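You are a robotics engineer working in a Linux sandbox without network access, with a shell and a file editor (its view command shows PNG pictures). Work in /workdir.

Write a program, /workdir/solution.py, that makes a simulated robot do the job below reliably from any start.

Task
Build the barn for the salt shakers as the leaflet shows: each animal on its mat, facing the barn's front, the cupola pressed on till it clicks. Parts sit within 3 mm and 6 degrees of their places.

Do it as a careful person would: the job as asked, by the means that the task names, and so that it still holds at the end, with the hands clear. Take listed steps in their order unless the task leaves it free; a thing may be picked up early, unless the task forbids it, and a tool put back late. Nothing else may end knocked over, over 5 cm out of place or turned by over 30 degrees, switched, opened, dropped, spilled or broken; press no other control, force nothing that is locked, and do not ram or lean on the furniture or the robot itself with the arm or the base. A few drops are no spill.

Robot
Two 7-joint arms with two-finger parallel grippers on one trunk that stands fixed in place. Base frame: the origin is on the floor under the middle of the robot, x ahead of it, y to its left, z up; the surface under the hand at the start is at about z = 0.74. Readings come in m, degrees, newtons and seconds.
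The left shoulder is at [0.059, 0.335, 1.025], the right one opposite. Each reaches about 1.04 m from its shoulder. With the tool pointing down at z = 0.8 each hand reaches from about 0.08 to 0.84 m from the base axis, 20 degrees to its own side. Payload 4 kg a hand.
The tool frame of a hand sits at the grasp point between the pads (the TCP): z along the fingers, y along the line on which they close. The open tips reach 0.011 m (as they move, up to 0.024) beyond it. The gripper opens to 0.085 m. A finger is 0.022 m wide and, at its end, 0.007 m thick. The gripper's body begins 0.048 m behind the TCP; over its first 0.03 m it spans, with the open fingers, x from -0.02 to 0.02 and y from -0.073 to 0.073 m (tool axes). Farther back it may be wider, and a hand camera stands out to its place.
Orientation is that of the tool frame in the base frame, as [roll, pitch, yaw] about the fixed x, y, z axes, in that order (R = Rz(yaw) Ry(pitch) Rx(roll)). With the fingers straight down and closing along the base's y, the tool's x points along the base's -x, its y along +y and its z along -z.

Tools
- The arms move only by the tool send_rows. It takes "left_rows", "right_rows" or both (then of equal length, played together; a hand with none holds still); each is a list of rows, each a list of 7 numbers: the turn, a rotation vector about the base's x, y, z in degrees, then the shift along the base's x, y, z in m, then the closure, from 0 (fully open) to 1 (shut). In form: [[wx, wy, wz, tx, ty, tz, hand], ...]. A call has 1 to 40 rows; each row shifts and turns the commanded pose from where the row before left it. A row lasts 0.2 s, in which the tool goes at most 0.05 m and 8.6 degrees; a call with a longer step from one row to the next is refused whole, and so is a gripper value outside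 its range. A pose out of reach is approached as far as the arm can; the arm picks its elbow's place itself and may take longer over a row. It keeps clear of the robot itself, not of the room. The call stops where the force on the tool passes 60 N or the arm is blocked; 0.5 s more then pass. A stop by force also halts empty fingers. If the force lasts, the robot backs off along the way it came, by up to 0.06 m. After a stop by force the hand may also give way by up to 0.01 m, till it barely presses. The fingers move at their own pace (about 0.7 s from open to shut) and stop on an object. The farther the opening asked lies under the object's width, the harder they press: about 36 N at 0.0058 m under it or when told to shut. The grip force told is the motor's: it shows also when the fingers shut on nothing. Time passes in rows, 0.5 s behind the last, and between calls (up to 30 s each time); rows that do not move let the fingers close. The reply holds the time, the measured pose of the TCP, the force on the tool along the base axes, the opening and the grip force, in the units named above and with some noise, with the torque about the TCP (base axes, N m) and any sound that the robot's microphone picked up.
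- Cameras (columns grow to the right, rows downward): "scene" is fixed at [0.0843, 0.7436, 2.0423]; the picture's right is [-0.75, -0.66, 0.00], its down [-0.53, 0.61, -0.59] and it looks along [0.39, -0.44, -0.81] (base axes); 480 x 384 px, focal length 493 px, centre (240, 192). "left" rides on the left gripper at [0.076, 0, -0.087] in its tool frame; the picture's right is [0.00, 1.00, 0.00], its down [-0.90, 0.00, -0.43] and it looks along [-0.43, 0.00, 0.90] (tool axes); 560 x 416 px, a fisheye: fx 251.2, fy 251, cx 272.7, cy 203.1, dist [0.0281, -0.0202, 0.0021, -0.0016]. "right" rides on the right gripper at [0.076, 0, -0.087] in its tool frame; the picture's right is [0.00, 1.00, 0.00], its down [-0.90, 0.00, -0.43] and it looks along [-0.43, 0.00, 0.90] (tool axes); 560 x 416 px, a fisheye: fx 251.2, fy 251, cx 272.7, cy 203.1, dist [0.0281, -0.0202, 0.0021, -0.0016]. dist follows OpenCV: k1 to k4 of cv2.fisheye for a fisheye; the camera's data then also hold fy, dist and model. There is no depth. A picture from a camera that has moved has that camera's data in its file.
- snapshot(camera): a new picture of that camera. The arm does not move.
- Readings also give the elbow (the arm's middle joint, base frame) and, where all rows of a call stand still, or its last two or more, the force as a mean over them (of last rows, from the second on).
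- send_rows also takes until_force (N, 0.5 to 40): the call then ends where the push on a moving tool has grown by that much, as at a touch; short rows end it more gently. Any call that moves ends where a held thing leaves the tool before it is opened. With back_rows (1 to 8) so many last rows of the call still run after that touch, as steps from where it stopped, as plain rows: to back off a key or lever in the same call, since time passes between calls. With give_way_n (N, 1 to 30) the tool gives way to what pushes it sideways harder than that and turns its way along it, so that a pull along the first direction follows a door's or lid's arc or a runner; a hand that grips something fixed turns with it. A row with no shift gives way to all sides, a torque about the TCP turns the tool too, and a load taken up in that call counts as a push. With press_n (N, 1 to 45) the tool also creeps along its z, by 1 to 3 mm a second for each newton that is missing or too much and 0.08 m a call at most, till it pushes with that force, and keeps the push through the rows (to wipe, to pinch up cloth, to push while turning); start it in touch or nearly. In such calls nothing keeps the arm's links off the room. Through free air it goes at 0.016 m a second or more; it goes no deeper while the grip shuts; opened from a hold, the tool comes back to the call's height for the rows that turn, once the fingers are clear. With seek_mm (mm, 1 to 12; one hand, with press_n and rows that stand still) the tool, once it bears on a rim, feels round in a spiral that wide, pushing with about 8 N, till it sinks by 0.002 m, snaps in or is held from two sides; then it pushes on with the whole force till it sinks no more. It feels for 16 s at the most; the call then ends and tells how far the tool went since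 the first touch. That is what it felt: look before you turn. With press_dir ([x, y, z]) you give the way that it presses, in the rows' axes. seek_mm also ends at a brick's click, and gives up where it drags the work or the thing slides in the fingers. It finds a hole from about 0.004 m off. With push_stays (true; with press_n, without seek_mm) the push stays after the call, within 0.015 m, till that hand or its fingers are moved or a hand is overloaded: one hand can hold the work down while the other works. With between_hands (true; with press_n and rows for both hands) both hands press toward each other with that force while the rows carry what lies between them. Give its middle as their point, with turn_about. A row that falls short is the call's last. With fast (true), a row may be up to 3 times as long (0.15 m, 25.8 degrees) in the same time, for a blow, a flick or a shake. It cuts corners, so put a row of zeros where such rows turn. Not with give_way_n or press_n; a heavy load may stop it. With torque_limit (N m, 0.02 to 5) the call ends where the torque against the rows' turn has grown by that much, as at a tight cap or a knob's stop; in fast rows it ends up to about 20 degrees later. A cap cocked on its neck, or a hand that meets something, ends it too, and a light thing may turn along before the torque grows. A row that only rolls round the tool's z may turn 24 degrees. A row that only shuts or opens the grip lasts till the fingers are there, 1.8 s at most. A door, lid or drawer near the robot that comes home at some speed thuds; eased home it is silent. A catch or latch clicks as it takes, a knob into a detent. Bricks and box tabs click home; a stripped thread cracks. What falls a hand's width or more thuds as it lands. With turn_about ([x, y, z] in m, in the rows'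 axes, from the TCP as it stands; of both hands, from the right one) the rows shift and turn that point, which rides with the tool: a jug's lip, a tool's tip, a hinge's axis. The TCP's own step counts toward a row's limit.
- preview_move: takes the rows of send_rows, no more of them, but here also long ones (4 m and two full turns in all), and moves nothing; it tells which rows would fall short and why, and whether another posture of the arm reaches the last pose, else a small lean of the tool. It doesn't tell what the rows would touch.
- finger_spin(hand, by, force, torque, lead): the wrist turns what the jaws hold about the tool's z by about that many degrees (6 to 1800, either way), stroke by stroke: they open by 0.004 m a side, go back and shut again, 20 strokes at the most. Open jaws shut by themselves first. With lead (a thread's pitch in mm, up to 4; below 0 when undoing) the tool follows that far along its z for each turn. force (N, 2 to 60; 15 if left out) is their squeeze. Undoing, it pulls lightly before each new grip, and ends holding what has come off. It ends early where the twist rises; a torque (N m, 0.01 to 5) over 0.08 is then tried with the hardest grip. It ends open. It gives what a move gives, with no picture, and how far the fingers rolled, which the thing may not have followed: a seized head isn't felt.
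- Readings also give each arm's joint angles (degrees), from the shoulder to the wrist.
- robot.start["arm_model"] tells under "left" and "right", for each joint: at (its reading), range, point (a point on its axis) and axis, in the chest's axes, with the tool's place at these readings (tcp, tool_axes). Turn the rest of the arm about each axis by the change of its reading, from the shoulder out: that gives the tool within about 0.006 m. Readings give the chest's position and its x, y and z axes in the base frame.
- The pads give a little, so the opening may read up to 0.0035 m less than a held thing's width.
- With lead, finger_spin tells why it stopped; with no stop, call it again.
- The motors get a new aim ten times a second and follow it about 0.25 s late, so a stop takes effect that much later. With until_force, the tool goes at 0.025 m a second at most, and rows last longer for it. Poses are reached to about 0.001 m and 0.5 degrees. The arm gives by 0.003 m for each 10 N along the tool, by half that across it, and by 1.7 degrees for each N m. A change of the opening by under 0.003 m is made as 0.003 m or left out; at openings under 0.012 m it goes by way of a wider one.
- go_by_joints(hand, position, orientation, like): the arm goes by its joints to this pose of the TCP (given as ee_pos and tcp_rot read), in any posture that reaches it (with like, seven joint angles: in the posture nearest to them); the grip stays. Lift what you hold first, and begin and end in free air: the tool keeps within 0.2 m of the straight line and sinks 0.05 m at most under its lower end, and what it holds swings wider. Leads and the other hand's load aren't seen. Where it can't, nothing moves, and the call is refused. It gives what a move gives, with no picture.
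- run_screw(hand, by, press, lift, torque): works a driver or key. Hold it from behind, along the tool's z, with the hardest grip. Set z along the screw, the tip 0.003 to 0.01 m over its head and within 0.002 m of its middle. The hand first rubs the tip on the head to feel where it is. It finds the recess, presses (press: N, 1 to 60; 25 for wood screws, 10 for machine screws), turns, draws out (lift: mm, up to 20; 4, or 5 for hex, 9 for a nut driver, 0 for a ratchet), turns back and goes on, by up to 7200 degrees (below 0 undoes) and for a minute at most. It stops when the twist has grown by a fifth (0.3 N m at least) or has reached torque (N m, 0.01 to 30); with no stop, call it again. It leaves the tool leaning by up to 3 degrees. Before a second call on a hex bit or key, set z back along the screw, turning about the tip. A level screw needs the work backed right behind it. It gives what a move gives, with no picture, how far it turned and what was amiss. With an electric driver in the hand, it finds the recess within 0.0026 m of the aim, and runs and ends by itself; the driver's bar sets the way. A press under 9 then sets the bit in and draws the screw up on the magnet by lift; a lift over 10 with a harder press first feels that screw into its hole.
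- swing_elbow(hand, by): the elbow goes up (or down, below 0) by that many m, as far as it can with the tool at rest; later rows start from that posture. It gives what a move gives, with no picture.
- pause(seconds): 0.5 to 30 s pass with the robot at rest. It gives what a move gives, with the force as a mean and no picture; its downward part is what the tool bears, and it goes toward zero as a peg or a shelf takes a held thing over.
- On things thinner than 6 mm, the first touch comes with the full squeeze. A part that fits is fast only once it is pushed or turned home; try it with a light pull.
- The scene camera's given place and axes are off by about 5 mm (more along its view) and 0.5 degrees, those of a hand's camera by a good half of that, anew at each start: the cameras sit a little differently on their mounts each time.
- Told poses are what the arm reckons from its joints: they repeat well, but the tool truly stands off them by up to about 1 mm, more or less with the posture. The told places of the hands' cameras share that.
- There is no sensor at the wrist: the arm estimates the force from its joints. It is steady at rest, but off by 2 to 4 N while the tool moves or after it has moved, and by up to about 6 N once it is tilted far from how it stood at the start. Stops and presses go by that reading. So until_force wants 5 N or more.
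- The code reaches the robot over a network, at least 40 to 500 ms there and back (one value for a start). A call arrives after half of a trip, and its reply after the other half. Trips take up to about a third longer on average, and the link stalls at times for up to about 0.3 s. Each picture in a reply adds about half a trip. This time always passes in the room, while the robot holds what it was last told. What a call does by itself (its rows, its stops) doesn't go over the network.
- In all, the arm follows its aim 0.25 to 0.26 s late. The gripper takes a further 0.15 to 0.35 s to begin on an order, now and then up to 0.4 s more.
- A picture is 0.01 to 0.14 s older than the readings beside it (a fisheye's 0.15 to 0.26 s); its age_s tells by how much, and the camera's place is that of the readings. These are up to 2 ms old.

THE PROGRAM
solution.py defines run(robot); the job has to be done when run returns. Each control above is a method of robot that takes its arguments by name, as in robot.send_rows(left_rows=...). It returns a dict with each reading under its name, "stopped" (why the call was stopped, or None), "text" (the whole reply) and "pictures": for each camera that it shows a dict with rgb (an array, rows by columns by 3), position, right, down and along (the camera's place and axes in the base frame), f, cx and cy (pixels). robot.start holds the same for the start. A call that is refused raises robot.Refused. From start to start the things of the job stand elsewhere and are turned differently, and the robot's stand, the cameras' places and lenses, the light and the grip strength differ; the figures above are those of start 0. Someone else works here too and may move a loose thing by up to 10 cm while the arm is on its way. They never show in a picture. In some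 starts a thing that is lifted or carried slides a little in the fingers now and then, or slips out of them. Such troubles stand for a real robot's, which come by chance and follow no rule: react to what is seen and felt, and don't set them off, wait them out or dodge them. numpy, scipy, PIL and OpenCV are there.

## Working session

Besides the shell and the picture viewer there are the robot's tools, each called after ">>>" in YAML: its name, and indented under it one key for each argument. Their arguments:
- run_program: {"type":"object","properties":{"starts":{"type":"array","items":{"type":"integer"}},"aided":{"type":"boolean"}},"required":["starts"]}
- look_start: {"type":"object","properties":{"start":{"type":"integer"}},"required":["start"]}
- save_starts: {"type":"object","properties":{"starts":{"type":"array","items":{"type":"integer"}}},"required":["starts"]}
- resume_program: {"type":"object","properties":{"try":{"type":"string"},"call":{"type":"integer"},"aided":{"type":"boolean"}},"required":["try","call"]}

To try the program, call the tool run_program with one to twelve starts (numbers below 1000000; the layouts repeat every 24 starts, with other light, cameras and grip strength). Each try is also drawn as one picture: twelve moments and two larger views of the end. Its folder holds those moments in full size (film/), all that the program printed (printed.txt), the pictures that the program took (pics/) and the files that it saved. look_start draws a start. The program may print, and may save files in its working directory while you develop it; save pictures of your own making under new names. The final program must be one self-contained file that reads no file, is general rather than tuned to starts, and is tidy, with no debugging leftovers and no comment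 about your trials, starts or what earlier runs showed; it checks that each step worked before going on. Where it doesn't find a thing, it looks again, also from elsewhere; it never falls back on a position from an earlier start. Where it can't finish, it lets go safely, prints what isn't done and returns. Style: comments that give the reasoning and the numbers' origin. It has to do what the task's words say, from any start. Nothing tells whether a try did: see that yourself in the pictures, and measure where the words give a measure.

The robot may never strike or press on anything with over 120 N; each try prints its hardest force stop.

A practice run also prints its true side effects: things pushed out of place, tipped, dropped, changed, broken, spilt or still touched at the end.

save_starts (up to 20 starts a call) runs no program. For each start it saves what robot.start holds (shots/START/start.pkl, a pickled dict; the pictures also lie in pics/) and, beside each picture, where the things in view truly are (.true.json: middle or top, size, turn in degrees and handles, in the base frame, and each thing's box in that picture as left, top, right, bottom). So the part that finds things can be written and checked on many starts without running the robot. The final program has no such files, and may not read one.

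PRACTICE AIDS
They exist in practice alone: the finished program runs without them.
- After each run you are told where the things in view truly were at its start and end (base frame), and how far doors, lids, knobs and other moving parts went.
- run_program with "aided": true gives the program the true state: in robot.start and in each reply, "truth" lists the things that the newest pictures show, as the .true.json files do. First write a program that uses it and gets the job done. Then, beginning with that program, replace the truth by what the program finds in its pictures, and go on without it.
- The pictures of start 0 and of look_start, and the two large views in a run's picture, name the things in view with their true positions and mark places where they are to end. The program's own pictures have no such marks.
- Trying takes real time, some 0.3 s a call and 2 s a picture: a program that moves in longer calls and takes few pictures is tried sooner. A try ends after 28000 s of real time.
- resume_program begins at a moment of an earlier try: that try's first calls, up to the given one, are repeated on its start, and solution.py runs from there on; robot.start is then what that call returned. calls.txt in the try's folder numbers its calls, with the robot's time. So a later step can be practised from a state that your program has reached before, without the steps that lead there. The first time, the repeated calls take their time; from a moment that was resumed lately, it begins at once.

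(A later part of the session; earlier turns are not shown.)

>>> run_program:
  starts: [91,92,93,94,95,96,97,98,99,100,101,102]

```text
start 91: the program ran to its end; ended at 1620 s after 575 calls; force stops 0; side effects: none; picture: runs/026_start91/film.png
truly, at the start (base frame, m): barn base middle [0.816, -0.072, 0.75], turned 77.0 degrees; back wall middle [0.761, 0.27, 0.796], turned -116.0 degrees; end wall middle [0.695, 0.362, 0.8], turned -116.0 degrees; end wall middle [0.647, 0.263, 0.8], turned -116.0 degrees; stall divider middle [0.649, 0.384, 0.776], turned -116.0 degrees; stall divider middle [0.602, 0.285, 0.776], turned -116.0 degrees; stall gate middle [0.623, 0.444, 0.765], turned -116.0 degrees; stall gate middle [0.581, 0.356, 0.765], turned -116.0 degrees; stall gate middle [0.538, 0.267, 0.765], turned -116.0 degrees; barn gable middle [0.716, 0.291, 0.805], turned -116.0 degrees; loft rail middle [0.536, 0.377, 0.762], turned -116.0 degrees; loft floor middle [0.594, -0.362, 0.76], turned -87.0 degrees; barn roof middle [0.77, -0.386, 0.819], turned -84.0 degrees; weather vane middle [0.636, 0.068, 0.745], turned 95.0 degrees; farm cow shaker middle [0.462, 0.001, 0.77], turned -87.0 degrees; farm pig shaker middle [0.505, 0.079, 0.759], turned -18.0 degrees
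truly, at the end (base frame, m): barn base middle [0.606, -0.026, 0.75], turned -91.0 degrees; back wall middle [0.653, -0.026, 0.8], turned -91.0 degrees; end wall middle [0.614, 0.099, 0.804], turned 179.0 degrees; end wall middle [0.61, -0.15, 0.804], turned 179.0 degrees; stall divider middle [0.612, 0.015, 0.78], turned -1.0 degrees; stall divider middle [0.611, -0.067, 0.78], turned -1.0 degrees; stall gate middle [0.569, 0.058, 0.769], turned -91.0 degrees; stall gate middle [0.567, -0.025, 0.769], turned -91.0 degrees; stall gate middle [0.566, -0.108, 0.769], turned -91.0 degrees; barn gable middle [0.65, -0.026, 0.911], turned -91.0 degrees; loft rail middle [0.574, -0.024, 0.868], turned -91.0 degrees; loft floor middle [0.612, -0.025, 0.87], turned -91.0 degrees; barn roof middle [0.612, -0.026, 0.931], turned -91.0 degrees; weather vane middle [0.612, -0.027, 1.044], turned -92.0 degrees; farm cow shaker middle [0.608, 0.057, 0.79], turned -91.0 degrees; farm pig shaker middle [0.607, -0.026, 0.779], turned -91.0 degrees
Setback with the pig: the pig let the fingers close to 0 mm, not to 30.
The barn is built.
calls 575 t 1620 cpu 188

start 92: the program ran to its end; ended at 1817 s after 678 calls; force stops 0; side effects: none; picture: runs/026_start92/film.png
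truly, at the start (base frame, m): barn base middle [0.703, -0.052, 0.75], turned -1.0 degrees; back wall middle [0.66, 0.273, 0.796], turned -99.0 degrees; end wall middle [0.571, 0.344, 0.8], turned -99.0 degrees; end wall middle [0.553, 0.235, 0.8], turned -99.0 degrees; stall divider middle [0.521, 0.352, 0.776], turned -99.0 degrees; stall divider middle [0.503, 0.243, 0.776], turned -99.0 degrees; stall gate middle [0.479, 0.402, 0.765], turned -99.0 degrees; stall gate middle [0.463, 0.306, 0.765], turned -99.0 degrees; stall gate middle [0.447, 0.209, 0.765], turned -99.0 degrees; barn gable middle [0.611, 0.281, 0.805], turned -99.0 degrees; loft rail middle [0.414, 0.314, 0.762], turned -99.0 degrees; loft floor middle [0.554, -0.293, 0.76], turned -98.0 degrees; barn roof middle [0.779, -0.387, 0.819], turned -67.0 degrees; weather vane middle [0.734, 0.085, 0.745], turned -42.0 degrees; farm cow shaker middle [0.504, -0.008, 0.77], turned -94.0 degrees; farm pig shaker middle [0.464, 0.093, 0.759], turned -77.0 degrees
truly, at the end (base frame, m): barn base middle [0.47, -0.024, 0.75], turned -110.0 degrees; back wall middle [0.514, -0.04, 0.8], turned -110.0 degrees; end wall middle [0.517, 0.092, 0.804], turned -20.0 degrees; end wall middle [0.433, -0.143, 0.804], turned 161.0 degrees; stall divider middle [0.489, 0.013, 0.78], turned -20.0 degrees; stall divider middle [0.461, -0.065, 0.78], turned 160.0 degrees; stall gate middle [0.461, 0.067, 0.769], turned -110.0 degrees; stall gate middle [0.433, -0.011, 0.769], turned -110.0 degrees; stall gate middle [0.405, -0.089, 0.769], turned -110.0 degrees; barn gable middle [0.511, -0.039, 0.911], turned -110.0 degrees; loft rail middle [0.439, -0.013, 0.868], turned -110.0 degrees; loft floor middle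 [0.475, -0.026, 0.87], turned 70.0 degrees; barn roof middle [0.475, -0.026, 0.931], turned -110.0 degrees; weather vane middle [0.475, -0.026, 1.044], turned -108.0 degrees; farm cow shaker middle [0.497, 0.055, 0.79], turned -108.0 degrees; farm pig shaker middle [0.47, -0.024, 0.779], turned -110.0 degrees
Setback with the left end wall: the left end wall has slipped out of the fingers.
Setback with the middle gate: the middle gate has slipped out of the fingers.
Setback with the hen: the hen has slipped out of the fingers.
Setback with the hen: the hen is not quite in its place.
The barn is built.
calls 678 t 1817 cpu 228

start 93: the program ran to its end; ended at 1349 s after 491 calls; force stops 0; side effects: none; picture: runs/026_start93/film.png
truly, at the start (base frame, m): barn base middle [0.621, -0.02, 0.75], turned -13.0 degrees; back wall middle [0.554, 0.332, 0.796], turned -92.0 degrees; end wall middle [0.456, 0.39, 0.8], turned -92.0 degrees; end wall middle [0.453, 0.28, 0.8], turned -92.0 degrees; stall divider middle [0.406, 0.391, 0.776], turned -92.0 degrees; stall divider middle [0.403, 0.281, 0.776], turned -92.0 degrees; stall gate middle [0.357, 0.436, 0.765], turned -92.0 degrees; stall gate middle [0.354, 0.338, 0.765], turned -92.0 degrees; stall gate middle [0.352, 0.24, 0.765], turned -92.0 degrees; barn gable middle [0.504, 0.334, 0.805], turned -92.0 degrees; loft rail middle [0.304, 0.339, 0.762], turned -92.0 degrees; loft floor middle [0.451, -0.389, 0.76], turned -91.0 degrees; barn roof middle [0.644, -0.357, 0.819], turned 81.0 degrees; weather vane middle [0.321, 0.028, 0.745], turned 72.0 degrees; farm cow shaker middle [0.443, 0.153, 0.77], turned -34.0 degrees; farm pig shaker middle [0.394, 0.074, 0.759], turned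 7.0 degrees
truly, at the end (base frame, m): barn base middle [0.55, 0.004, 0.75], turned -90.0 degrees; back wall middle [0.597, 0.004, 0.8], turned -90.0 degrees; end wall middle [0.555, 0.129, 0.804], turned 180.0 degrees; end wall middle [0.555, -0.12, 0.804], turned 180.0 degrees; stall gate middle [0.511, 0.088, 0.769], turned -90.0 degrees; stall gate middle [0.511, 0.004, 0.769], turned -90.0 degrees; stall gate middle [0.511, -0.078, 0.769], turned -90.0 degrees; loft rail middle [0.518, 0.005, 0.868], turned -90.0 degrees; loft floor middle [0.555, 0.005, 0.87], turned 90.0 degrees; barn roof middle [0.555, 0.005, 0.931], turned 90.0 degrees; weather vane middle [0.555, 0.004, 1.044], turned -92.0 degrees; cupola middle [0.555, 0.005, 1.019], turned -122.0 degrees; parts holder middle [0.429, 0.336, 0.748], turned -92.0 degrees
The barn is built.
calls 491 t 1349 cpu 173

start 94: the program ran to its end; ended at 1378 s after 518 calls; force stops 0; side effects: none; picture: runs/026_start94/film.png
truly, at the start (base frame, m): barn base middle [0.572, -0.08, 0.75], turned -97.0 degrees; back wall middle [0.65, 0.245, 0.796], turned -90.0 degrees; end wall middle [0.55, 0.3, 0.8], turned -90.0 degrees; end wall middle [0.55, 0.19, 0.8], turned -90.0 degrees; stall divider middle [0.5, 0.3, 0.776], turned -90.0 degrees; stall divider middle [0.5, 0.19, 0.776], turned -90.0 degrees; stall gate middle [0.45, 0.343, 0.765], turned -90.0 degrees; stall gate middle [0.45, 0.245, 0.765], turned -90.0 degrees; stall gate middle [0.45, 0.147, 0.765], turned -90.0 degrees; barn gable middle [0.6, 0.245, 0.805], turned -90.0 degrees; loft rail middle [0.4, 0.245, 0.762], turned -90.0 degrees; loft floor middle [0.543, -0.423, 0.76], turned -68.0 degrees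; barn roof middle [0.85, -0.192, 0.819], turned 122.0 degrees; weather vane middle [0.485, 0.454, 0.745], turned 81.0 degrees; farm cow shaker middle [0.387, -0.099, 0.77], turned -76.0 degrees; farm pig shaker middle [0.428, 0.042, 0.759], turned 0.0 degrees
truly, at the end (base frame, m): barn base middle [0.572, -0.08, 0.75], turned -97.0 degrees; back wall middle [0.618, -0.086, 0.8], turned -97.0 degrees; end wall middle [0.592, 0.043, 0.804], turned 173.0 degrees; end wall middle [0.563, -0.204, 0.804], turned 173.0 degrees; stall divider middle [0.582, -0.04, 0.78], turned 174.0 degrees; stall divider middle [0.572, -0.122, 0.78], turned -7.0 degrees; stall gate middle [0.543, 0.006, 0.769], turned -97.0 degrees; stall gate middle [0.533, -0.076, 0.769], turned -97.0 degrees; stall gate middle [0.524, -0.158, 0.769], turned -97.0 degrees; barn gable middle [0.616, -0.085, 0.911], turned -96.0 degrees; loft rail middle [0.541, -0.076, 0.868], turned -97.0 degrees; loft floor middle [0.578, -0.08, 0.87], turned -97.0 degrees; barn roof middle [0.578, -0.08, 0.931], turned 83.0 degrees; weather vane middle [0.579, -0.081, 1.044], turned -96.0 degrees; farm cow shaker middle [0.582, 0.002, 0.79], turned -98.0 degrees; farm pig shaker middle [0.573, -0.081, 0.779], turned -97.0 degrees
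Setback with the gable: the left hand stays 17 mm and 1 degrees off its aim.
Setback with the gable: the left hand stays 17 mm and 1 degrees off its aim.
Setback with the gable: the gable has slipped out of the fingers.
The barn is built.
calls 518 t 1378 cpu 201

start 95: the program ran to its end; ended at 1606 s after 576 calls; force stops 0; side effects: none; picture: runs/026_start95/film.png
truly, at the start (base frame, m): barn base middle [0.839, -0.134, 0.75], turned 180.0 degrees; back wall middle [0.71, 0.212, 0.796], turned -96.0 degrees; end wall middle [0.617, 0.278, 0.8], turned -96.0 degrees; end wall middle [0.605, 0.169, 0.8], turned -96.0 degrees; stall divider middle [0.567, 0.283, 0.776], turned -96.0 degrees; stall divider middle [0.555, 0.174, 0.776], turned -96.0 degrees; stall gate middle [0.522, 0.331, 0.765], turned -96.0 degrees; stall gate middle [0.511, 0.234, 0.765], turned -96.0 degrees; stall gate middle [0.501, 0.137, 0.765], turned -96.0 degrees; barn gable middle [0.66, 0.218, 0.805], turned -96.0 degrees; loft rail middle [0.462, 0.239, 0.762], turned -96.0 degrees; loft floor middle [0.601, -0.443, 0.76], turned -84.0 degrees; barn roof middle [0.892, -0.408, 0.819], turned 122.0 degrees; weather vane middle [0.61, -0.109, 0.745], turned 99.0 degrees; farm cow shaker middle [0.48, -0.065, 0.77], turned -171.0 degrees; farm pig shaker middle [0.568, -0.026, 0.759], turned 59.0 degrees
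truly, at the end (base frame, m): barn base middle [0.589, -0.1, 0.75], turned -90.0 degrees; back wall middle [0.636, -0.1, 0.8], turned -90.0 degrees; end wall middle [0.595, 0.025, 0.804], turned 180.0 degrees; end wall middle [0.595, -0.224, 0.804], turned -180.0 degrees; stall divider middle [0.595, -0.058, 0.78], turned -179.0 degrees; stall divider middle [0.595, -0.142, 0.78], turned 0.0 degrees; stall gate middle [0.55, -0.016, 0.769], turned -90.0 degrees; stall gate middle [0.55, -0.099, 0.769], turned -90.0 degrees; stall gate middle [0.55, -0.183, 0.769], turned -90.0 degrees; loft rail middle [0.557, -0.1, 0.868], turned -90.0 degrees; loft floor middle [0.595, -0.099, 0.87], turned -90.0 degrees; barn roof middle [0.595, -0.1, 0.931], turned 90.0 degrees; weather vane middle [0.595, -0.101, 1.044], turned -90.0 degrees; farm rabbit shaker middle [0.591, -0.182, 0.796], turned -90.0 degrees; farm owl shaker middle [0.595, -0.14, 0.896], turned -89.0 degrees; cupola middle [0.595, -0.1, 1.019], turned -50.0 degrees
Setback with the left gate: the left gate is not quite in its place.
Setback with the left gate: the left gate has swung so far in the fingers that they would knock something.
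The barn is built.
calls 576 t 1606 cpu 186

start 96: the program ran to its end; ended at 1562 s after 600 calls; force stops 0; side effects: none; picture: runs/026_start96/film.png
truly, at the start (base frame, m): barn base middle [0.679, -0.003, 0.75], turned 152.0 degrees; back wall middle [0.675, 0.39, 0.796], turned -86.0 degrees; end wall middle [0.571, 0.437, 0.8], turned -86.0 degrees; end wall middle [0.579, 0.327, 0.8], turned -86.0 degrees; stall divider middle [0.521, 0.433, 0.776], turned -86.0 degrees; stall divider middle [0.529, 0.323, 0.776], turned -86.0 degrees; stall gate middle [0.468, 0.472, 0.765], turned -86.0 degrees; stall gate middle [0.475, 0.374, 0.765], turned -86.0 degrees; stall gate middle [0.483, 0.277, 0.765], turned -86.0 degrees; barn gable middle [0.625, 0.386, 0.805], turned -86.0 degrees; loft rail middle [0.425, 0.371, 0.762], turned -86.0 degrees; loft floor middle [0.532, -0.29, 0.76], turned 83.0 degrees; barn roof middle [0.811, -0.313, 0.819], turned 100.0 degrees; weather vane middle [0.679, 0.168, 0.745], turned -178.0 degrees; farm cow shaker middle [0.539, 0.167, 0.77], turned -115.0 degrees; farm pig shaker middle [0.463, 0.053, 0.759], turned -105.0 degrees
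truly, at the end (base frame, m): barn base middle [0.591, 0.036, 0.75], turned -80.0 degrees; end wall middle [0.574, 0.159, 0.804], turned -170.0 degrees; end wall middle [0.618, -0.086, 0.804], turned -170.0 degrees; stall divider middle [0.588, 0.078, 0.78], turned 10.0 degrees; stall divider middle [0.604, -0.004, 0.78], turned -169.0 degrees; stall gate middle [0.538, 0.111, 0.769], turned -80.0 degrees; stall gate middle [0.553, 0.029, 0.769], turned -80.0 degrees; stall gate middle [0.567, -0.053, 0.769], turned -79.0 degrees; barn gable middle [0.634, 0.043, 0.911], turned -80.0 degrees; loft rail middle [0.559, 0.03, 0.868], turned -80.0 degrees; loft floor middle [0.596, 0.036, 0.87], turned 100.0 degrees; barn roof middle [0.597, 0.036, 0.931], turned 101.0 degrees; weather vane middle [0.597, 0.035, 1.044], turned -78.0 degrees; farm cow shaker middle [0.575, 0.119, 0.79], turned -79.0 degrees; farm pig shaker middle [0.593, 0.036, 0.779], turned -79.0 degrees; farm rabbit shaker middle [0.609, -0.046, 0.796], turned -80.0 degrees
Setback with the owl: the owl has swung so far in the fingers that they would knock something.
Setback with the owl: the left hand stays 16 mm and 0 degrees off its aim.
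Setback with the owl: the robot refused go_by_joints: it found no way there; nothing moved.
Setback with the owl: the owl has swung so far in the fingers that they would knock something.
Setback with the owl: there is no clear way for the left hand.
Setback with the owl: there is no clear way for the left hand.
Setback with the owl: there is no clear way for the left hand.
Setback with the owl: there is no clear way for the left hand.
Setback with the owl: there is no clear way for the left hand.
Setback with the owl: the owl had to be put down.
The barn is built.
calls 600 t 1562 cpu 198

start 97: the program ran to its end; ended at 1171 s after 320 calls; force stops 0; side effects: sb pig on the floor; picture: runs/026_start97/film.png
truly, at the start (base frame, m): barn base middle [0.812, 0.0, 0.75], turned -22.0 degrees; back wall middle [0.76, 0.336, 0.796], turned -84.0 degrees; end wall middle [0.655, 0.38, 0.8], turned -84.0 degrees; end wall middle [0.667, 0.27, 0.8], turned -84.0 degrees; stall divider middle [0.605, 0.374, 0.776], turned -84.0 degrees; stall divider middle [0.617, 0.265, 0.776], turned -84.0 degrees; stall gate middle [0.551, 0.411, 0.765], turned -84.0 degrees; stall gate middle [0.561, 0.314, 0.765], turned -84.0 degrees; stall gate middle [0.572, 0.216, 0.765], turned -84.0 degrees; barn gable middle [0.711, 0.331, 0.805], turned -84.0 degrees; loft rail middle [0.512, 0.308, 0.762], turned -84.0 degrees; loft floor middle [0.642, -0.285, 0.76], turned -92.0 degrees; barn roof middle [0.866, -0.293, 0.819], turned 73.0 degrees; weather vane middle [0.441, 0.187, 0.745], turned 92.0 degrees; farm cow shaker middle [0.603, 0.065, 0.77], turned 90.0 degrees; farm pig shaker middle [0.505, 0.048, 0.759], turned -114.0 degrees
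truly, at the end (base frame, m): barn base middle [0.532, -0.026, 0.75], turned -110.0 degrees; back wall middle [0.575, -0.042, 0.8], turned -110.0 degrees; end wall middle [0.579, 0.09, 0.804], turned 160.0 degrees; end wall middle [0.494, -0.145, 0.804], turned 160.0 degrees; stall divider middle [0.605, 0.374, 0.776], turned -84.0 degrees; stall divider middle [0.617, 0.265, 0.776], turned -84.0 degrees; stall gate middle [0.551, 0.411, 0.765], turned -84.0 degrees; stall gate middle [0.561, 0.314, 0.765], turned -84.0 degrees; stall gate middle [0.572, 0.216, 0.765], turned -84.0 degrees; barn gable middle [0.711, 0.331, 0.805], turned -84.0 degrees; loft rail middle [0.512, 0.308, 0.762], turned -84.0 degrees; loft floor middle [0.642, -0.285, 0.76], turned -92.0 degrees; barn roof middle [0.866, -0.293, 0.819], turned 73.0 degrees; weather vane middle [0.416, 0.183, 0.745], turned 168.0 degrees; farm cow shaker middle [0.562, 0.053, 0.79], turned -111.0 degrees; farm pig shaker middle [0.281, -0.249, 0.013], turned 143.0 degrees
Setback with the base: the base has slipped out of the fingers.
Setback with the base: the base is not where it was.
Setback with the pig: the pig is not where it was.
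Setback with the pig: the pig is nowhere to be seen.
Setback with the pig: the pig is nowhere to be seen.
Giving up: the pig is not to be found.
Not done: the pig, the rabbit, the right divider, the left divider, the right gate, the middle gate, the left gate, the loft, the gable, the hen, the owl, the rail, the roof, the cupola, the vane, the cupola's click.
calls 320 t 1171 cpu 1212

start 98: the program ran to its end; ended at 1336 s after 530 calls; force stops 0; side effects: none; picture: runs/026_start98/film.png
truly, at the start (base frame, m): barn base middle [0.797, -0.107, 0.75], turned -37.0 degrees; back wall middle [0.677, 0.271, 0.796], turned -91.0 degrees; end wall middle [0.578, 0.328, 0.8], turned -91.0 degrees; end wall middle [0.575, 0.218, 0.8], turned -91.0 degrees; stall divider middle [0.528, 0.329, 0.776], turned -91.0 degrees; stall divider middle [0.525, 0.219, 0.776], turned -91.0 degrees; stall gate middle [0.479, 0.374, 0.765], turned -91.0 degrees; stall gate middle [0.477, 0.276, 0.765], turned -91.0 degrees; stall gate middle [0.474, 0.178, 0.765], turned -91.0 degrees; barn gable middle [0.627, 0.272, 0.805], turned -91.0 degrees; loft rail middle [0.427, 0.277, 0.762], turned -91.0 degrees; loft floor middle [0.551, -0.373, 0.76], turned -91.0 degrees; barn roof middle [0.843, -0.346, 0.819], turned 161.0 degrees; farm cow shaker middle [0.514, -0.091, 0.77], turned 156.0 degrees; farm pig shaker middle [0.521, -0.011, 0.759], turned -59.0 degrees; farm rabbit shaker middle [0.432, -0.37, 0.776], turned -49.0 degrees
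truly, at the end (base frame, m): barn base middle [0.589, -0.055, 0.75], turned -90.0 degrees; back wall middle [0.636, -0.055, 0.8], turned -90.0 degrees; end wall middle [0.595, 0.07, 0.804], turned 180.0 degrees; end wall middle [0.594, -0.179, 0.804], turned 180.0 degrees; stall divider middle [0.595, -0.013, 0.78], turned -180.0 degrees; stall divider middle [0.594, -0.096, 0.78], turned 180.0 degrees; stall gate middle [0.55, 0.029, 0.769], turned -90.0 degrees; stall gate middle [0.55, -0.054, 0.769], turned -90.0 degrees; stall gate middle [0.55, -0.138, 0.769], turned -90.0 degrees; loft rail middle [0.557, -0.054, 0.868], turned -90.0 degrees; loft floor middle [0.595, -0.054, 0.87], turned -90.0 degrees; barn roof middle [0.595, -0.055, 0.931], turned -90.0 degrees; weather vane middle [0.595, -0.055, 1.044], turned -89.0 degrees; farm rabbit shaker middle [0.592, -0.139, 0.796], turned -91.0 degrees; cupola middle [0.595, -0.055, 1.019], turned -130.0 degrees
The barn is built.
calls 530 t 1336 cpu 174

start 99: the program ran to its end; ended at 1479 s after 528 calls; force stops 0; side effects: none; picture: runs/026_start99/film.png
truly, at the start (base frame, m): barn base middle [0.761, -0.014, 0.75], turned 40.0 degrees; back wall middle [0.696, 0.396, 0.796], turned -89.0 degrees; end wall middle [0.596, 0.45, 0.8], turned -89.0 degrees; end wall middle [0.597, 0.34, 0.8], turned -89.0 degrees; stall divider middle [0.546, 0.449, 0.776], turned -89.0 degrees; stall divider middle [0.547, 0.339, 0.776], turned -89.0 degrees; stall gate middle [0.495, 0.492, 0.765], turned -89.0 degrees; stall gate middle [0.496, 0.394, 0.765], turned -89.0 degrees; stall gate middle [0.497, 0.296, 0.765], turned -89.0 degrees; barn gable middle [0.646, 0.395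, 0.805], turned -89.0 degrees; loft rail middle [0.446, 0.393, 0.762], turned -89.0 degrees; loft floor middle [0.49, -0.29, 0.76], turned -90.0 degrees; barn roof middle [0.78, -0.329, 0.819], turned -82.0 degrees; weather vane middle [0.542, 0.218, 0.745], turned 91.0 degrees; farm cow shaker middle [0.553, 0.072, 0.77], turned -48.0 degrees; farm pig shaker middle [0.356, 0.061, 0.759], turned 72.0 degrees
truly, at the end (base frame, m): barn base middle [0.591, 0.02, 0.75], turned -90.0 degrees; back wall middle [0.637, 0.02, 0.8], turned -90.0 degrees; end wall middle [0.596, 0.145, 0.804], turned -180.0 degrees; end wall middle [0.597, -0.105, 0.804], turned -180.0 degrees; stall divider middle [0.596, 0.061, 0.78], turned -180.0 degrees; stall divider middle [0.596, -0.022, 0.78], turned -180.0 degrees; stall gate middle [0.551, 0.103, 0.769], turned -90.0 degrees; stall gate middle [0.552, 0.02, 0.769], turned -90.0 degrees; stall gate middle [0.552, -0.063, 0.769], turned -90.0 degrees; barn gable middle [0.634, 0.021, 0.911], turned -90.0 degrees; loft rail middle [0.558, 0.02, 0.868], turned -90.0 degrees; loft floor middle [0.596, 0.02, 0.87], turned 90.0 degrees; barn roof middle [0.596, 0.02, 0.931], turned -90.0 degrees; weather vane middle [0.596, 0.019, 1.044], turned -90.0 degrees; farm cow shaker middle [0.59, 0.102, 0.79], turned -90.0 degrees; farm pig shaker middle [0.592, 0.019, 0.779], turned -89.0 degrees
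Setback with the base: the base has slipped out of the fingers.
Setback with the cupola: the cupola is not where it was.
The barn is built.
calls 528 t 1479 cpu 182

start 100: the program ran to its end; ended at 1547 s after 602 calls; force stops 0; side effects: none; picture: runs/026_start100/film.png
truly, at the start (base frame, m): barn base middle [0.872, -0.087, 0.75], turned 127.0 degrees; back wall middle [0.714, 0.297, 0.796], turned -78.0 degrees; end wall middle [0.604, 0.33, 0.8], turned -78.0 degrees; end wall middle [0.628, 0.222, 0.8], turned -78.0 degrees; stall divider middle [0.555, 0.319, 0.776], turned -78.0 degrees; stall divider middle [0.579, 0.211, 0.776], turned -78.0 degrees; stall gate middle [0.497, 0.35, 0.765], turned -78.0 degrees; stall gate middle [0.518, 0.254, 0.765], turned -78.0 degrees; stall gate middle [0.539, 0.159, 0.765], turned -78.0 degrees; barn gable middle [0.665, 0.287, 0.805], turned -78.0 degrees; loft rail middle [0.469, 0.244, 0.762], turned -78.0 degrees; loft floor middle [0.631, -0.381, 0.76], turned -97.0 degrees; barn roof middle [0.82, -0.408, 0.819], turned -77.0 degrees; weather vane middle [0.616, -0.151, 0.745], turned -103.0 degrees; farm cow shaker middle [0.591, 0.041, 0.77], turned -113.0 degrees; farm pig shaker middle [0.47, -0.052, 0.759], turned 43.0 degrees
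truly, at the end (base frame, m): barn base middle [0.59, -0.054, 0.75], turned -80.0 degrees; back wall middle [0.636, -0.046, 0.8], turned -80.0 degrees; end wall middle [0.573, 0.07, 0.804], turned 10.0 degrees; end wall middle [0.618, -0.175, 0.804], turned -170.0 degrees; stall divider middle [0.588, -0.012, 0.78], turned -170.0 degrees; stall divider middle [0.603, -0.094, 0.78], turned 10.0 degrees; stall gate middle [0.537, 0.021, 0.769], turned -80.0 degrees; stall gate middle [0.552, -0.06, 0.769], turned -80.0 degrees; stall gate middle [0.567, -0.142, 0.769], turned -80.0 degrees; loft rail middle [0.559, -0.059, 0.868], turned -80.0 degrees; loft floor middle [0.596, -0.053, 0.87], turned -80.0 degrees; barn roof middle [0.596, -0.052, 0.931], turned -80.0 degrees; weather vane middle [0.595, -0.053, 1.044], turned -80.0 degrees; farm cow shaker middle [0.577, 0.028, 0.79], turned -81.0 degrees; farm pig shaker middle [0.591, -0.053, 0.779], turned -80.0 degrees; farm rabbit shaker middle [0.608, -0.136, 0.796], turned -79.0 degrees
Setback with the hen: the hen is not quite in its place.
The barn is built.
calls 602 t 1547 cpu 196

start 101: the program ran to its end; ended at 2091 s after 752 calls; force stops 0; side effects: none; picture: runs/026_start101/film.png
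truly, at the start (base frame, m): barn base middle [0.848, 0.023, 0.75], turned 34.0 degrees; back wall middle [0.744, 0.342, 0.796], turned -85.0 degrees; end wall middle [0.639, 0.388, 0.8], turned -85.0 degrees; end wall middle [0.649, 0.279, 0.8], turned -85.0 degrees; stall divider middle [0.59, 0.384, 0.776], turned -85.0 degrees; stall divider middle [0.599, 0.274, 0.776], turned -85.0 degrees; stall gate middle [0.536, 0.422, 0.765], turned -85.0 degrees; stall gate middle [0.545, 0.324, 0.765], turned -85.0 degrees; stall gate middle [0.553, 0.227, 0.765], turned -85.0 degrees; barn gable middle [0.694, 0.338, 0.805], turned -85.0 degrees; loft rail middle [0.495, 0.32, 0.762], turned -85.0 degrees; loft floor middle [0.608, -0.249, 0.76], turned -88.0 degrees; barn roof middle [0.786, -0.312, 0.819], turned 60.0 degrees; weather vane middle [0.569, 0.525, 0.745], turned -28.0 degrees; farm cow shaker middle [0.61, -0.012, 0.77], turned -94.0 degrees; farm pig shaker middle [0.506, 0.013, 0.759], turned -133.0 degrees
truly, at the end (base frame, m): barn base middle [0.454, -0.019, 0.75], turned -98.0 degrees; back wall middle [0.5, -0.026, 0.8], turned -98.0 degrees; end wall middle [0.476, 0.104, 0.804], turned 172.0 degrees; end wall middle [0.442, -0.143, 0.804], turned -8.0 degrees; stall divider middle [0.464, 0.021, 0.78], turned -8.0 degrees; stall divider middle [0.453, -0.061, 0.78], turned -8.0 degrees; stall gate middle [0.427, 0.069, 0.769], turned -98.0 degrees; stall gate middle [0.415, -0.014, 0.769], turned -98.0 degrees; stall gate middle [0.404, -0.096, 0.769], turned -98.0 degrees; loft rail middle [0.422, -0.014, 0.868], turned -98.0 degrees; loft floor middle [0.459, -0.019, 0.87], turned -98.0 degrees; barn roof middle [0.459, -0.019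, 0.931], turned 82.0 degrees; weather vane middle [0.459, -0.019, 1.044], turned -98.0 degrees; farm cow shaker middle [0.464, 0.064, 0.79], turned -96.0 degrees; farm pig shaker middle [0.455, -0.02, 0.779], turned -98.0 degrees; farm rabbit shaker middle [0.445, -0.103, 0.796], turned -97.0 degrees
Setback with the base: the base has swung so far in the fingers that they would knock something.
Setback with the base: the base has swung so far in the fingers that they would knock something.
Setback with the base: the base has swung so far in the fingers that they would knock something.
Setback with the base: the base has swung so far in the fingers that they would knock something.
Setback with the base: the base has slipped out of the fingers.
Setback with the back wall: the base is not where it was.
Setback with the back wall: the base is not where it was.
Setback with the back wall: the base is not where it was.
Setback with the back wall: the base is not where it was.
Setback with the loft: the loft is not where it was.
The barn is built.
calls 752 t 2090 cpu 252

start 102: the program ran to its end; ended at 2010 s after 687 calls; force stops 0; side effects: sb vane on the floor; picture: runs/026_start102/film.png
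truly, at the start (base frame, m): barn base middle [0.702, -0.037, 0.75], turned 178.0 degrees; back wall middle [0.746, 0.286, 0.796], turned -92.0 degrees; end wall middle [0.648, 0.345, 0.8], turned -92.0 degrees; end wall middle [0.644, 0.235, 0.8], turned -92.0 degrees; stall divider middle [0.598, 0.346, 0.776], turned -92.0 degrees; stall divider middle [0.594, 0.236, 0.776], turned -92.0 degrees; stall gate middle [0.549, 0.391, 0.765], turned -92.0 degrees; stall gate middle [0.546, 0.293, 0.765], turned -92.0 degrees; stall gate middle [0.543, 0.195, 0.765], turned -92.0 degrees; barn gable middle [0.696, 0.288, 0.805], turned -92.0 degrees; loft rail middle [0.496, 0.294, 0.762], turned -92.0 degrees; loft floor middle [0.597, -0.376, 0.76], turned -98.0 degrees; barn roof middle [0.874, -0.262, 0.819], turned 100.0 degrees; weather vane middle [0.531, -0.185, 0.745], turned 161.0 degrees; farm cow shaker middle [0.492, -0.008, 0.77], turned -89.0 degrees; farm pig shaker middle [0.416, -0.011, 0.759], turned -128.0 degrees
truly, at the end (base frame, m): barn base middle [0.61, -0.039, 0.75], turned -90.0 degrees; back wall middle [0.657, -0.039, 0.8], turned -90.0 degrees; end wall middle [0.615, 0.085, 0.804], turned -180.0 degrees; end wall middle [0.615, -0.164, 0.804], turned 180.0 degrees; stall divider middle [0.615, 0.002, 0.78], turned 180.0 degrees; stall divider middle [0.615, -0.081, 0.78], turned 0.0 degrees; stall gate middle [0.571, 0.044, 0.769], turned -90.0 degrees; stall gate middle [0.571, -0.04, 0.769], turned -90.0 degrees; stall gate middle [0.57, -0.122, 0.769], turned -90.0 degrees; loft rail middle [0.577, -0.039, 0.868], turned -90.0 degrees; loft floor middle [0.615, -0.039, 0.87], turned -90.0 degrees; barn roof middle [0.616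, -0.039, 0.931], turned 90.0 degrees; farm pig shaker middle [0.61, -0.039, 0.779], turned -90.0 degrees; farm rabbit shaker middle [0.614, -0.123, 0.796], turned -90.0 degrees; cupola middle [0.616, -0.039, 1.019], turned 31.0 degrees
Setback with the pig: the pig is not where it was.
Setback with the left divider: the left divider has slipped out of the fingers.
Setback with the middle gate: the middle gate has swung so far in the fingers that they would knock something.
Setback with the middle gate: the middle gate has swung so far in the fingers that they would knock something.
Setback with the middle gate: the middle gate has swung so far in the fingers that they would knock something.
Setback with the middle gate: the middle gate has swung so far in the fingers that they would knock something.
Setback with the vane: the vane is not where it was.
Setback with the vane: the vane has slipped out of the fingers.
Setback with the vane: the vane is not where it was.
Setback with the vane: the vane is not where it was.
Giving up: the vane is not to be found.
Not done: the vane.
calls 687 t 2010 cpu 1058
```

```bash
cd /workdir; grep -v "   \. " runs/026_start97/log.txt | cut -c1-220 | tail -90
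```

```text
 189  581.0 ===== left end wall
 189  581.0 plan left end wall ('0.0', 'left', None)  cpu 0
 193  593.5 refit rack True p0.80 moved [-0.1 -0.   0.  -0.1] at [634.8 322.4 756.  -83.7]
 193  593.5 shows left end wall True p0.74
 193  593.5 GRIP left end wall left tip [ 0.  0. 62.] w 8.0 lean 0 open 28 margin 8.0
 196  599.5 refit rack True p0.79 moved [ 0.2  0.3  0.  -0. ] at [635.1 322.2 756.  -83.8]
 204  622.9 refit base True p0.90 moved [-0.1 -0.1  0.  -0.1] at [ 530.8  -25.2  760.  -110.2]
 204  622.9 measure left end wall views [204, 203] p0.89 shift [ 1.1 -0.1 -0.4 -0.  -0.   0. ] rel [  -7.9    0.6   24.5    0.3    0.2 -179.9]
 206  631.4 lower True above -0.4
 207  631.4 refit base True p0.87 moved [ 0.4 -0.1  0.  -0.1] at [ 530.6  -25.6  760.  -110.2]
 212  638.2 refit base True p0.90 moved [-0.4 -0.1  0.   0.2] at [ 530.6  -25.2  760.  -110.1]
 212  638.2 measure left end wall views [212, 211] p0.94 shift [-0.2 -0.1  0.2 -0.  -0.   0. ] rel [  0.7   0.5  -0.2   0.1  -0.2 180. ]
 212  638.2 ===== cow
 212  638.2 plan cow ('1.7', 'right', None)  cpu 0
 216  653.5 refit cow True p0.71 moved [ 0.3  0.5  0.  -0.3] at [ 500.3 -359.2  740.   -20.4]
 216  653.5 refit rabbit True p0.72 moved [ 0.3 -0.4  0.   0.4] at [ 456.  -271.6  740.   -66.1]
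 216  653.5 GRIP cow right tip [  1.3 -16.4  41.8] w 23.7 lean 23 open 44 margin 6.8
 228  689.6 refit base True p0.87 moved [-0.1  1.2  0.  -0. ] at [ 531.8  -25.5  760.  -110.1]
 228  689.6 measure cow views [228, 227] p0.62 shift [ 0.4 -0.3  0.1  0.4 -0.3  0.2] rel [-0.1 -1.7 25.4  0.  -0.3  0.5]
 230  697.7 lower True above 0.6
 231  697.7 refit base True p0.87 moved [0.1 0.2 0.  0.1] at [ 531.9  -25.6  760.  -110. ]
 237  714.0 refit base True p0.89 moved [ 0.1 -0.8  0.  -0.1] at [ 531.1  -25.4  760.  -110. ]
 237  714.0 measure cow views [237, 236] p0.76 shift [ 0.5 -0.2 -0.5 -0.2 -0.5 -2.4] rel [-0.2  0.5 -0.  -0.3 -0.5 -2.1]
 237  714.0 ===== pig
 237  714.0 plan pig ('0.0', 'right', None)  cpu 0
 240  730.2 refit pig False p0.11 moved [0. 0. 0. 0.] at [ 434.4   81.   740.  -110.5]
 240  730.2 !! take the pig is not where it was
 240  730.2 !! fit_in the pig is not where it was
 240  730.2 !!!!! RECOVER pig the pig is not where it was
 249  755.7 shows vane False p-0.12
 249  755.7 shows back wall True p0.91
 249  755.7 shows left end wall True p0.91
 249  755.7 shows cow True p0.79
 249  755.7 search vane (['pig', 'vane'],) p0.78 (array([417.4, 190.6, 746.2, 167.4]), array([ 0. , -1. , -0.2])) cpu 1
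 249  755.7 search pig ([],) p0.20 (array([382.6,   5.4, 740. , -70.2]), array([0., 0., 1.])) cpu 1
 249  755.7 search pig ([],) p-0.03 (array([ 425.5,   94. ,  736.7, -105.9]), array([-0. ,  0.1,  1. ])) cpu 0
 249  755.7 search pig ([],) p0.19 (array([455.6, -40.9, 793.6, 172.4]), array([ 0.1, -0.1, -1. ])) cpu 15
 249  755.7 search pig ([],) p0.29 (array([ 386.6,  195.7,  747.3, -174.3]), array([0.1, 0.8, 0.6])) cpu 33
 254  799.0 shows vane True p0.80
 254  799.0 shows back wall True p0.91
 254  799.0 shows left end wall True p0.91
 254  799.0 shows cow True p0.79
 254  799.0 search pig ([],) p0.20 (array([386.2, 105.8, 740. ,  -0. ]), array([0., 0., 1.])) cpu 2
 254  799.0 search pig ([],) p-0.00 (array([ 535.2,  -26. ,  752.7, -110.6]), array([-0.2, -0.2,  1. ])) cpu 1
 254  799.0 search pig ([],) p0.30 (array([367. , 251.9, 778.9, 102. ]), array([-0. ,  0.9, -0.3])) cpu 33
 254  799.0 search pig ([],) p0.33 (array([360. , 249.6, 776.5, -90.9]), array([-0.5, -0.6, -0.6])) cpu 79
 270  864.5 search pig ((),) p0.22 (array([ 383.7,  558.6,  740. , -130.4]), array([0., 0., 1.])) cpu 6
 270  864.5 search pig ((),) p-0.08 (array([ 425.7,   94.5,  737.4, -108.9]), array([-0., -0.,  1.])) cpu 1
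 270  864.5 search pig ((),) p0.24 (array([ 641.4, -282.1,  752.9,   42.9]), array([-1. ,  0.1,  0.1])) cpu 68
 270  864.5 search pig ((),) p0.25 (array([ 651.9, -282.7,  775.7,  -87.1]), array([ 0. ,  0.6, -0.8])) cpu 158
 270  864.5 !! recover the pig is nowhere to be seen
 270  864.5 !!!!! RECOVER pig the pig is nowhere to be seen
 280  921.9 shows vane True p0.77
 280  921.9 shows back wall True p0.91
 280  921.9 shows left end wall True p0.91
 280  921.9 shows cow True p0.79
 280  921.9 search pig ([],) p0.21 (array([385.9, 103.2, 740. ,  -0.1]), array([0., 0., 1.])) cpu 1
 280  921.9 search pig ([],) p-0.00 (array([ 533.1,  -28.8,  756.4, -106.9]), array([-0.2, -0.2,  1. ])) cpu 0
 280  921.9 search pig ([],) p0.20 (array([ 457.9,  -39.3,  793.8, -175.1]), array([ 0.3, -0. , -1. ])) cpu 16
 280  921.9 search pig ([],) p0.30 (array([386.3, 219.6, 771.2, 167.4]), array([-0.2, -0.6, -0.7])) cpu 32
 286  966.7 shows vane True p0.78
 286  966.7 shows back wall True p0.91
 286  966.7 shows left end wall True p0.90
 286  966.7 shows cow True p0.79
 286  966.7 search pig ([],) p0.19 (array([386.1, 104. , 740. ,  -1.3]), array([0., 0., 1.])) cpu 2
 286  966.7 search pig ([],) p0.01 (array([ 424.9,   91.8,  737. , -104.2]), array([0. , 0.1, 1. ])) cpu 1
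 286  966.7 search pig ([],) p0.17 (array([495.9, 228.7, 768.6,  82. ]), array([0.3, 0.9, 0.3])) cpu 35
 286  966.7 search pig ([],) p0.27 (array([390.3, 260.6, 757.7, 167. ]), array([-0.6, -0.5,  0.6])) cpu 82
 302 1032.2 search pig ((),) p0.32 (array([ 385. ,  569.3,  740. , -170.6]), array([0., 0., 1.])) cpu 6
 302 1032.2 search pig ((),) p-0.09 (array([ 426.2,   93.6,  737.2, -109.7]), array([-0., -0.,  1.])) cpu 1
 302 1032.2 search pig ((),) p0.20 (array([ 631.1, -283.9,  771.8,  -92.7]), array([-0.1, -0.2, -1. ])) cpu 66
 302 1032.2 search pig ((),) p0.00 (array([ 642.3, -286.6,  772.5,  156.6]), array([-0.6,  0.4, -0.7])) cpu 170
 302 1032.2 !! recover the pig is nowhere to be seen
 302 1032.2 !!!!! RECOVER pig the pig is nowhere to be seen
 312 1089.6 shows vane True p0.78
 312 1089.6 shows back wall True p0.91
 312 1089.6 shows left end wall True p0.90
 312 1089.6 shows cow True p0.79
 312 1089.6 search pig ([],) p0.22 (array([382. ,   3.1, 740. , -58.6]), array([0., 0., 1.])) cpu 1
 312 1089.6 search pig ([],) p-0.03 (array([ 425.2,   91.5,  736.2, -108.6]), array([0. , 0.1, 1. ])) cpu 1
 312 1089.6 search pig ([],) p0.27 (array([ 387.6,  187.3,  752.3, -178.4]), array([-0. ,  0.9,  0.5])) cpu 17
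 312 1089.6 search pig ([],) p0.28 (array([387.3, 206.1, 770.7, 163.6]), array([-0.2, -0.6, -0.8])) cpu 35
 319 1136.1 shows vane True p0.79
 319 1136.1 shows back wall True p0.91
 319 1136.1 shows left end wall True p0.91
 319 1136.1 shows cow True p0.79
 319 1136.1 search pig ([],) p0.19 (array([386.1, 104. , 740. ,   1.6]), array([0., 0., 1.])) cpu 3
 319 1136.1 search pig ([],) p-0.00 (array([ 534. ,  -25.1,  752.1, -108.6]), array([-0.2, -0.2,  1. ])) cpu 1
 319 1136.1 search pig ([],) p0.27 (array([381.7, 249.8, 778.8,  98. ]), array([-0. , -0.2, -1. ])) cpu 40
 319 1136.1 search pig ([],) p0.32 (array([360.3, 255.8, 774.7, -98.4]), array([-0.1, -0.7, -0.7])) cpu 93
```

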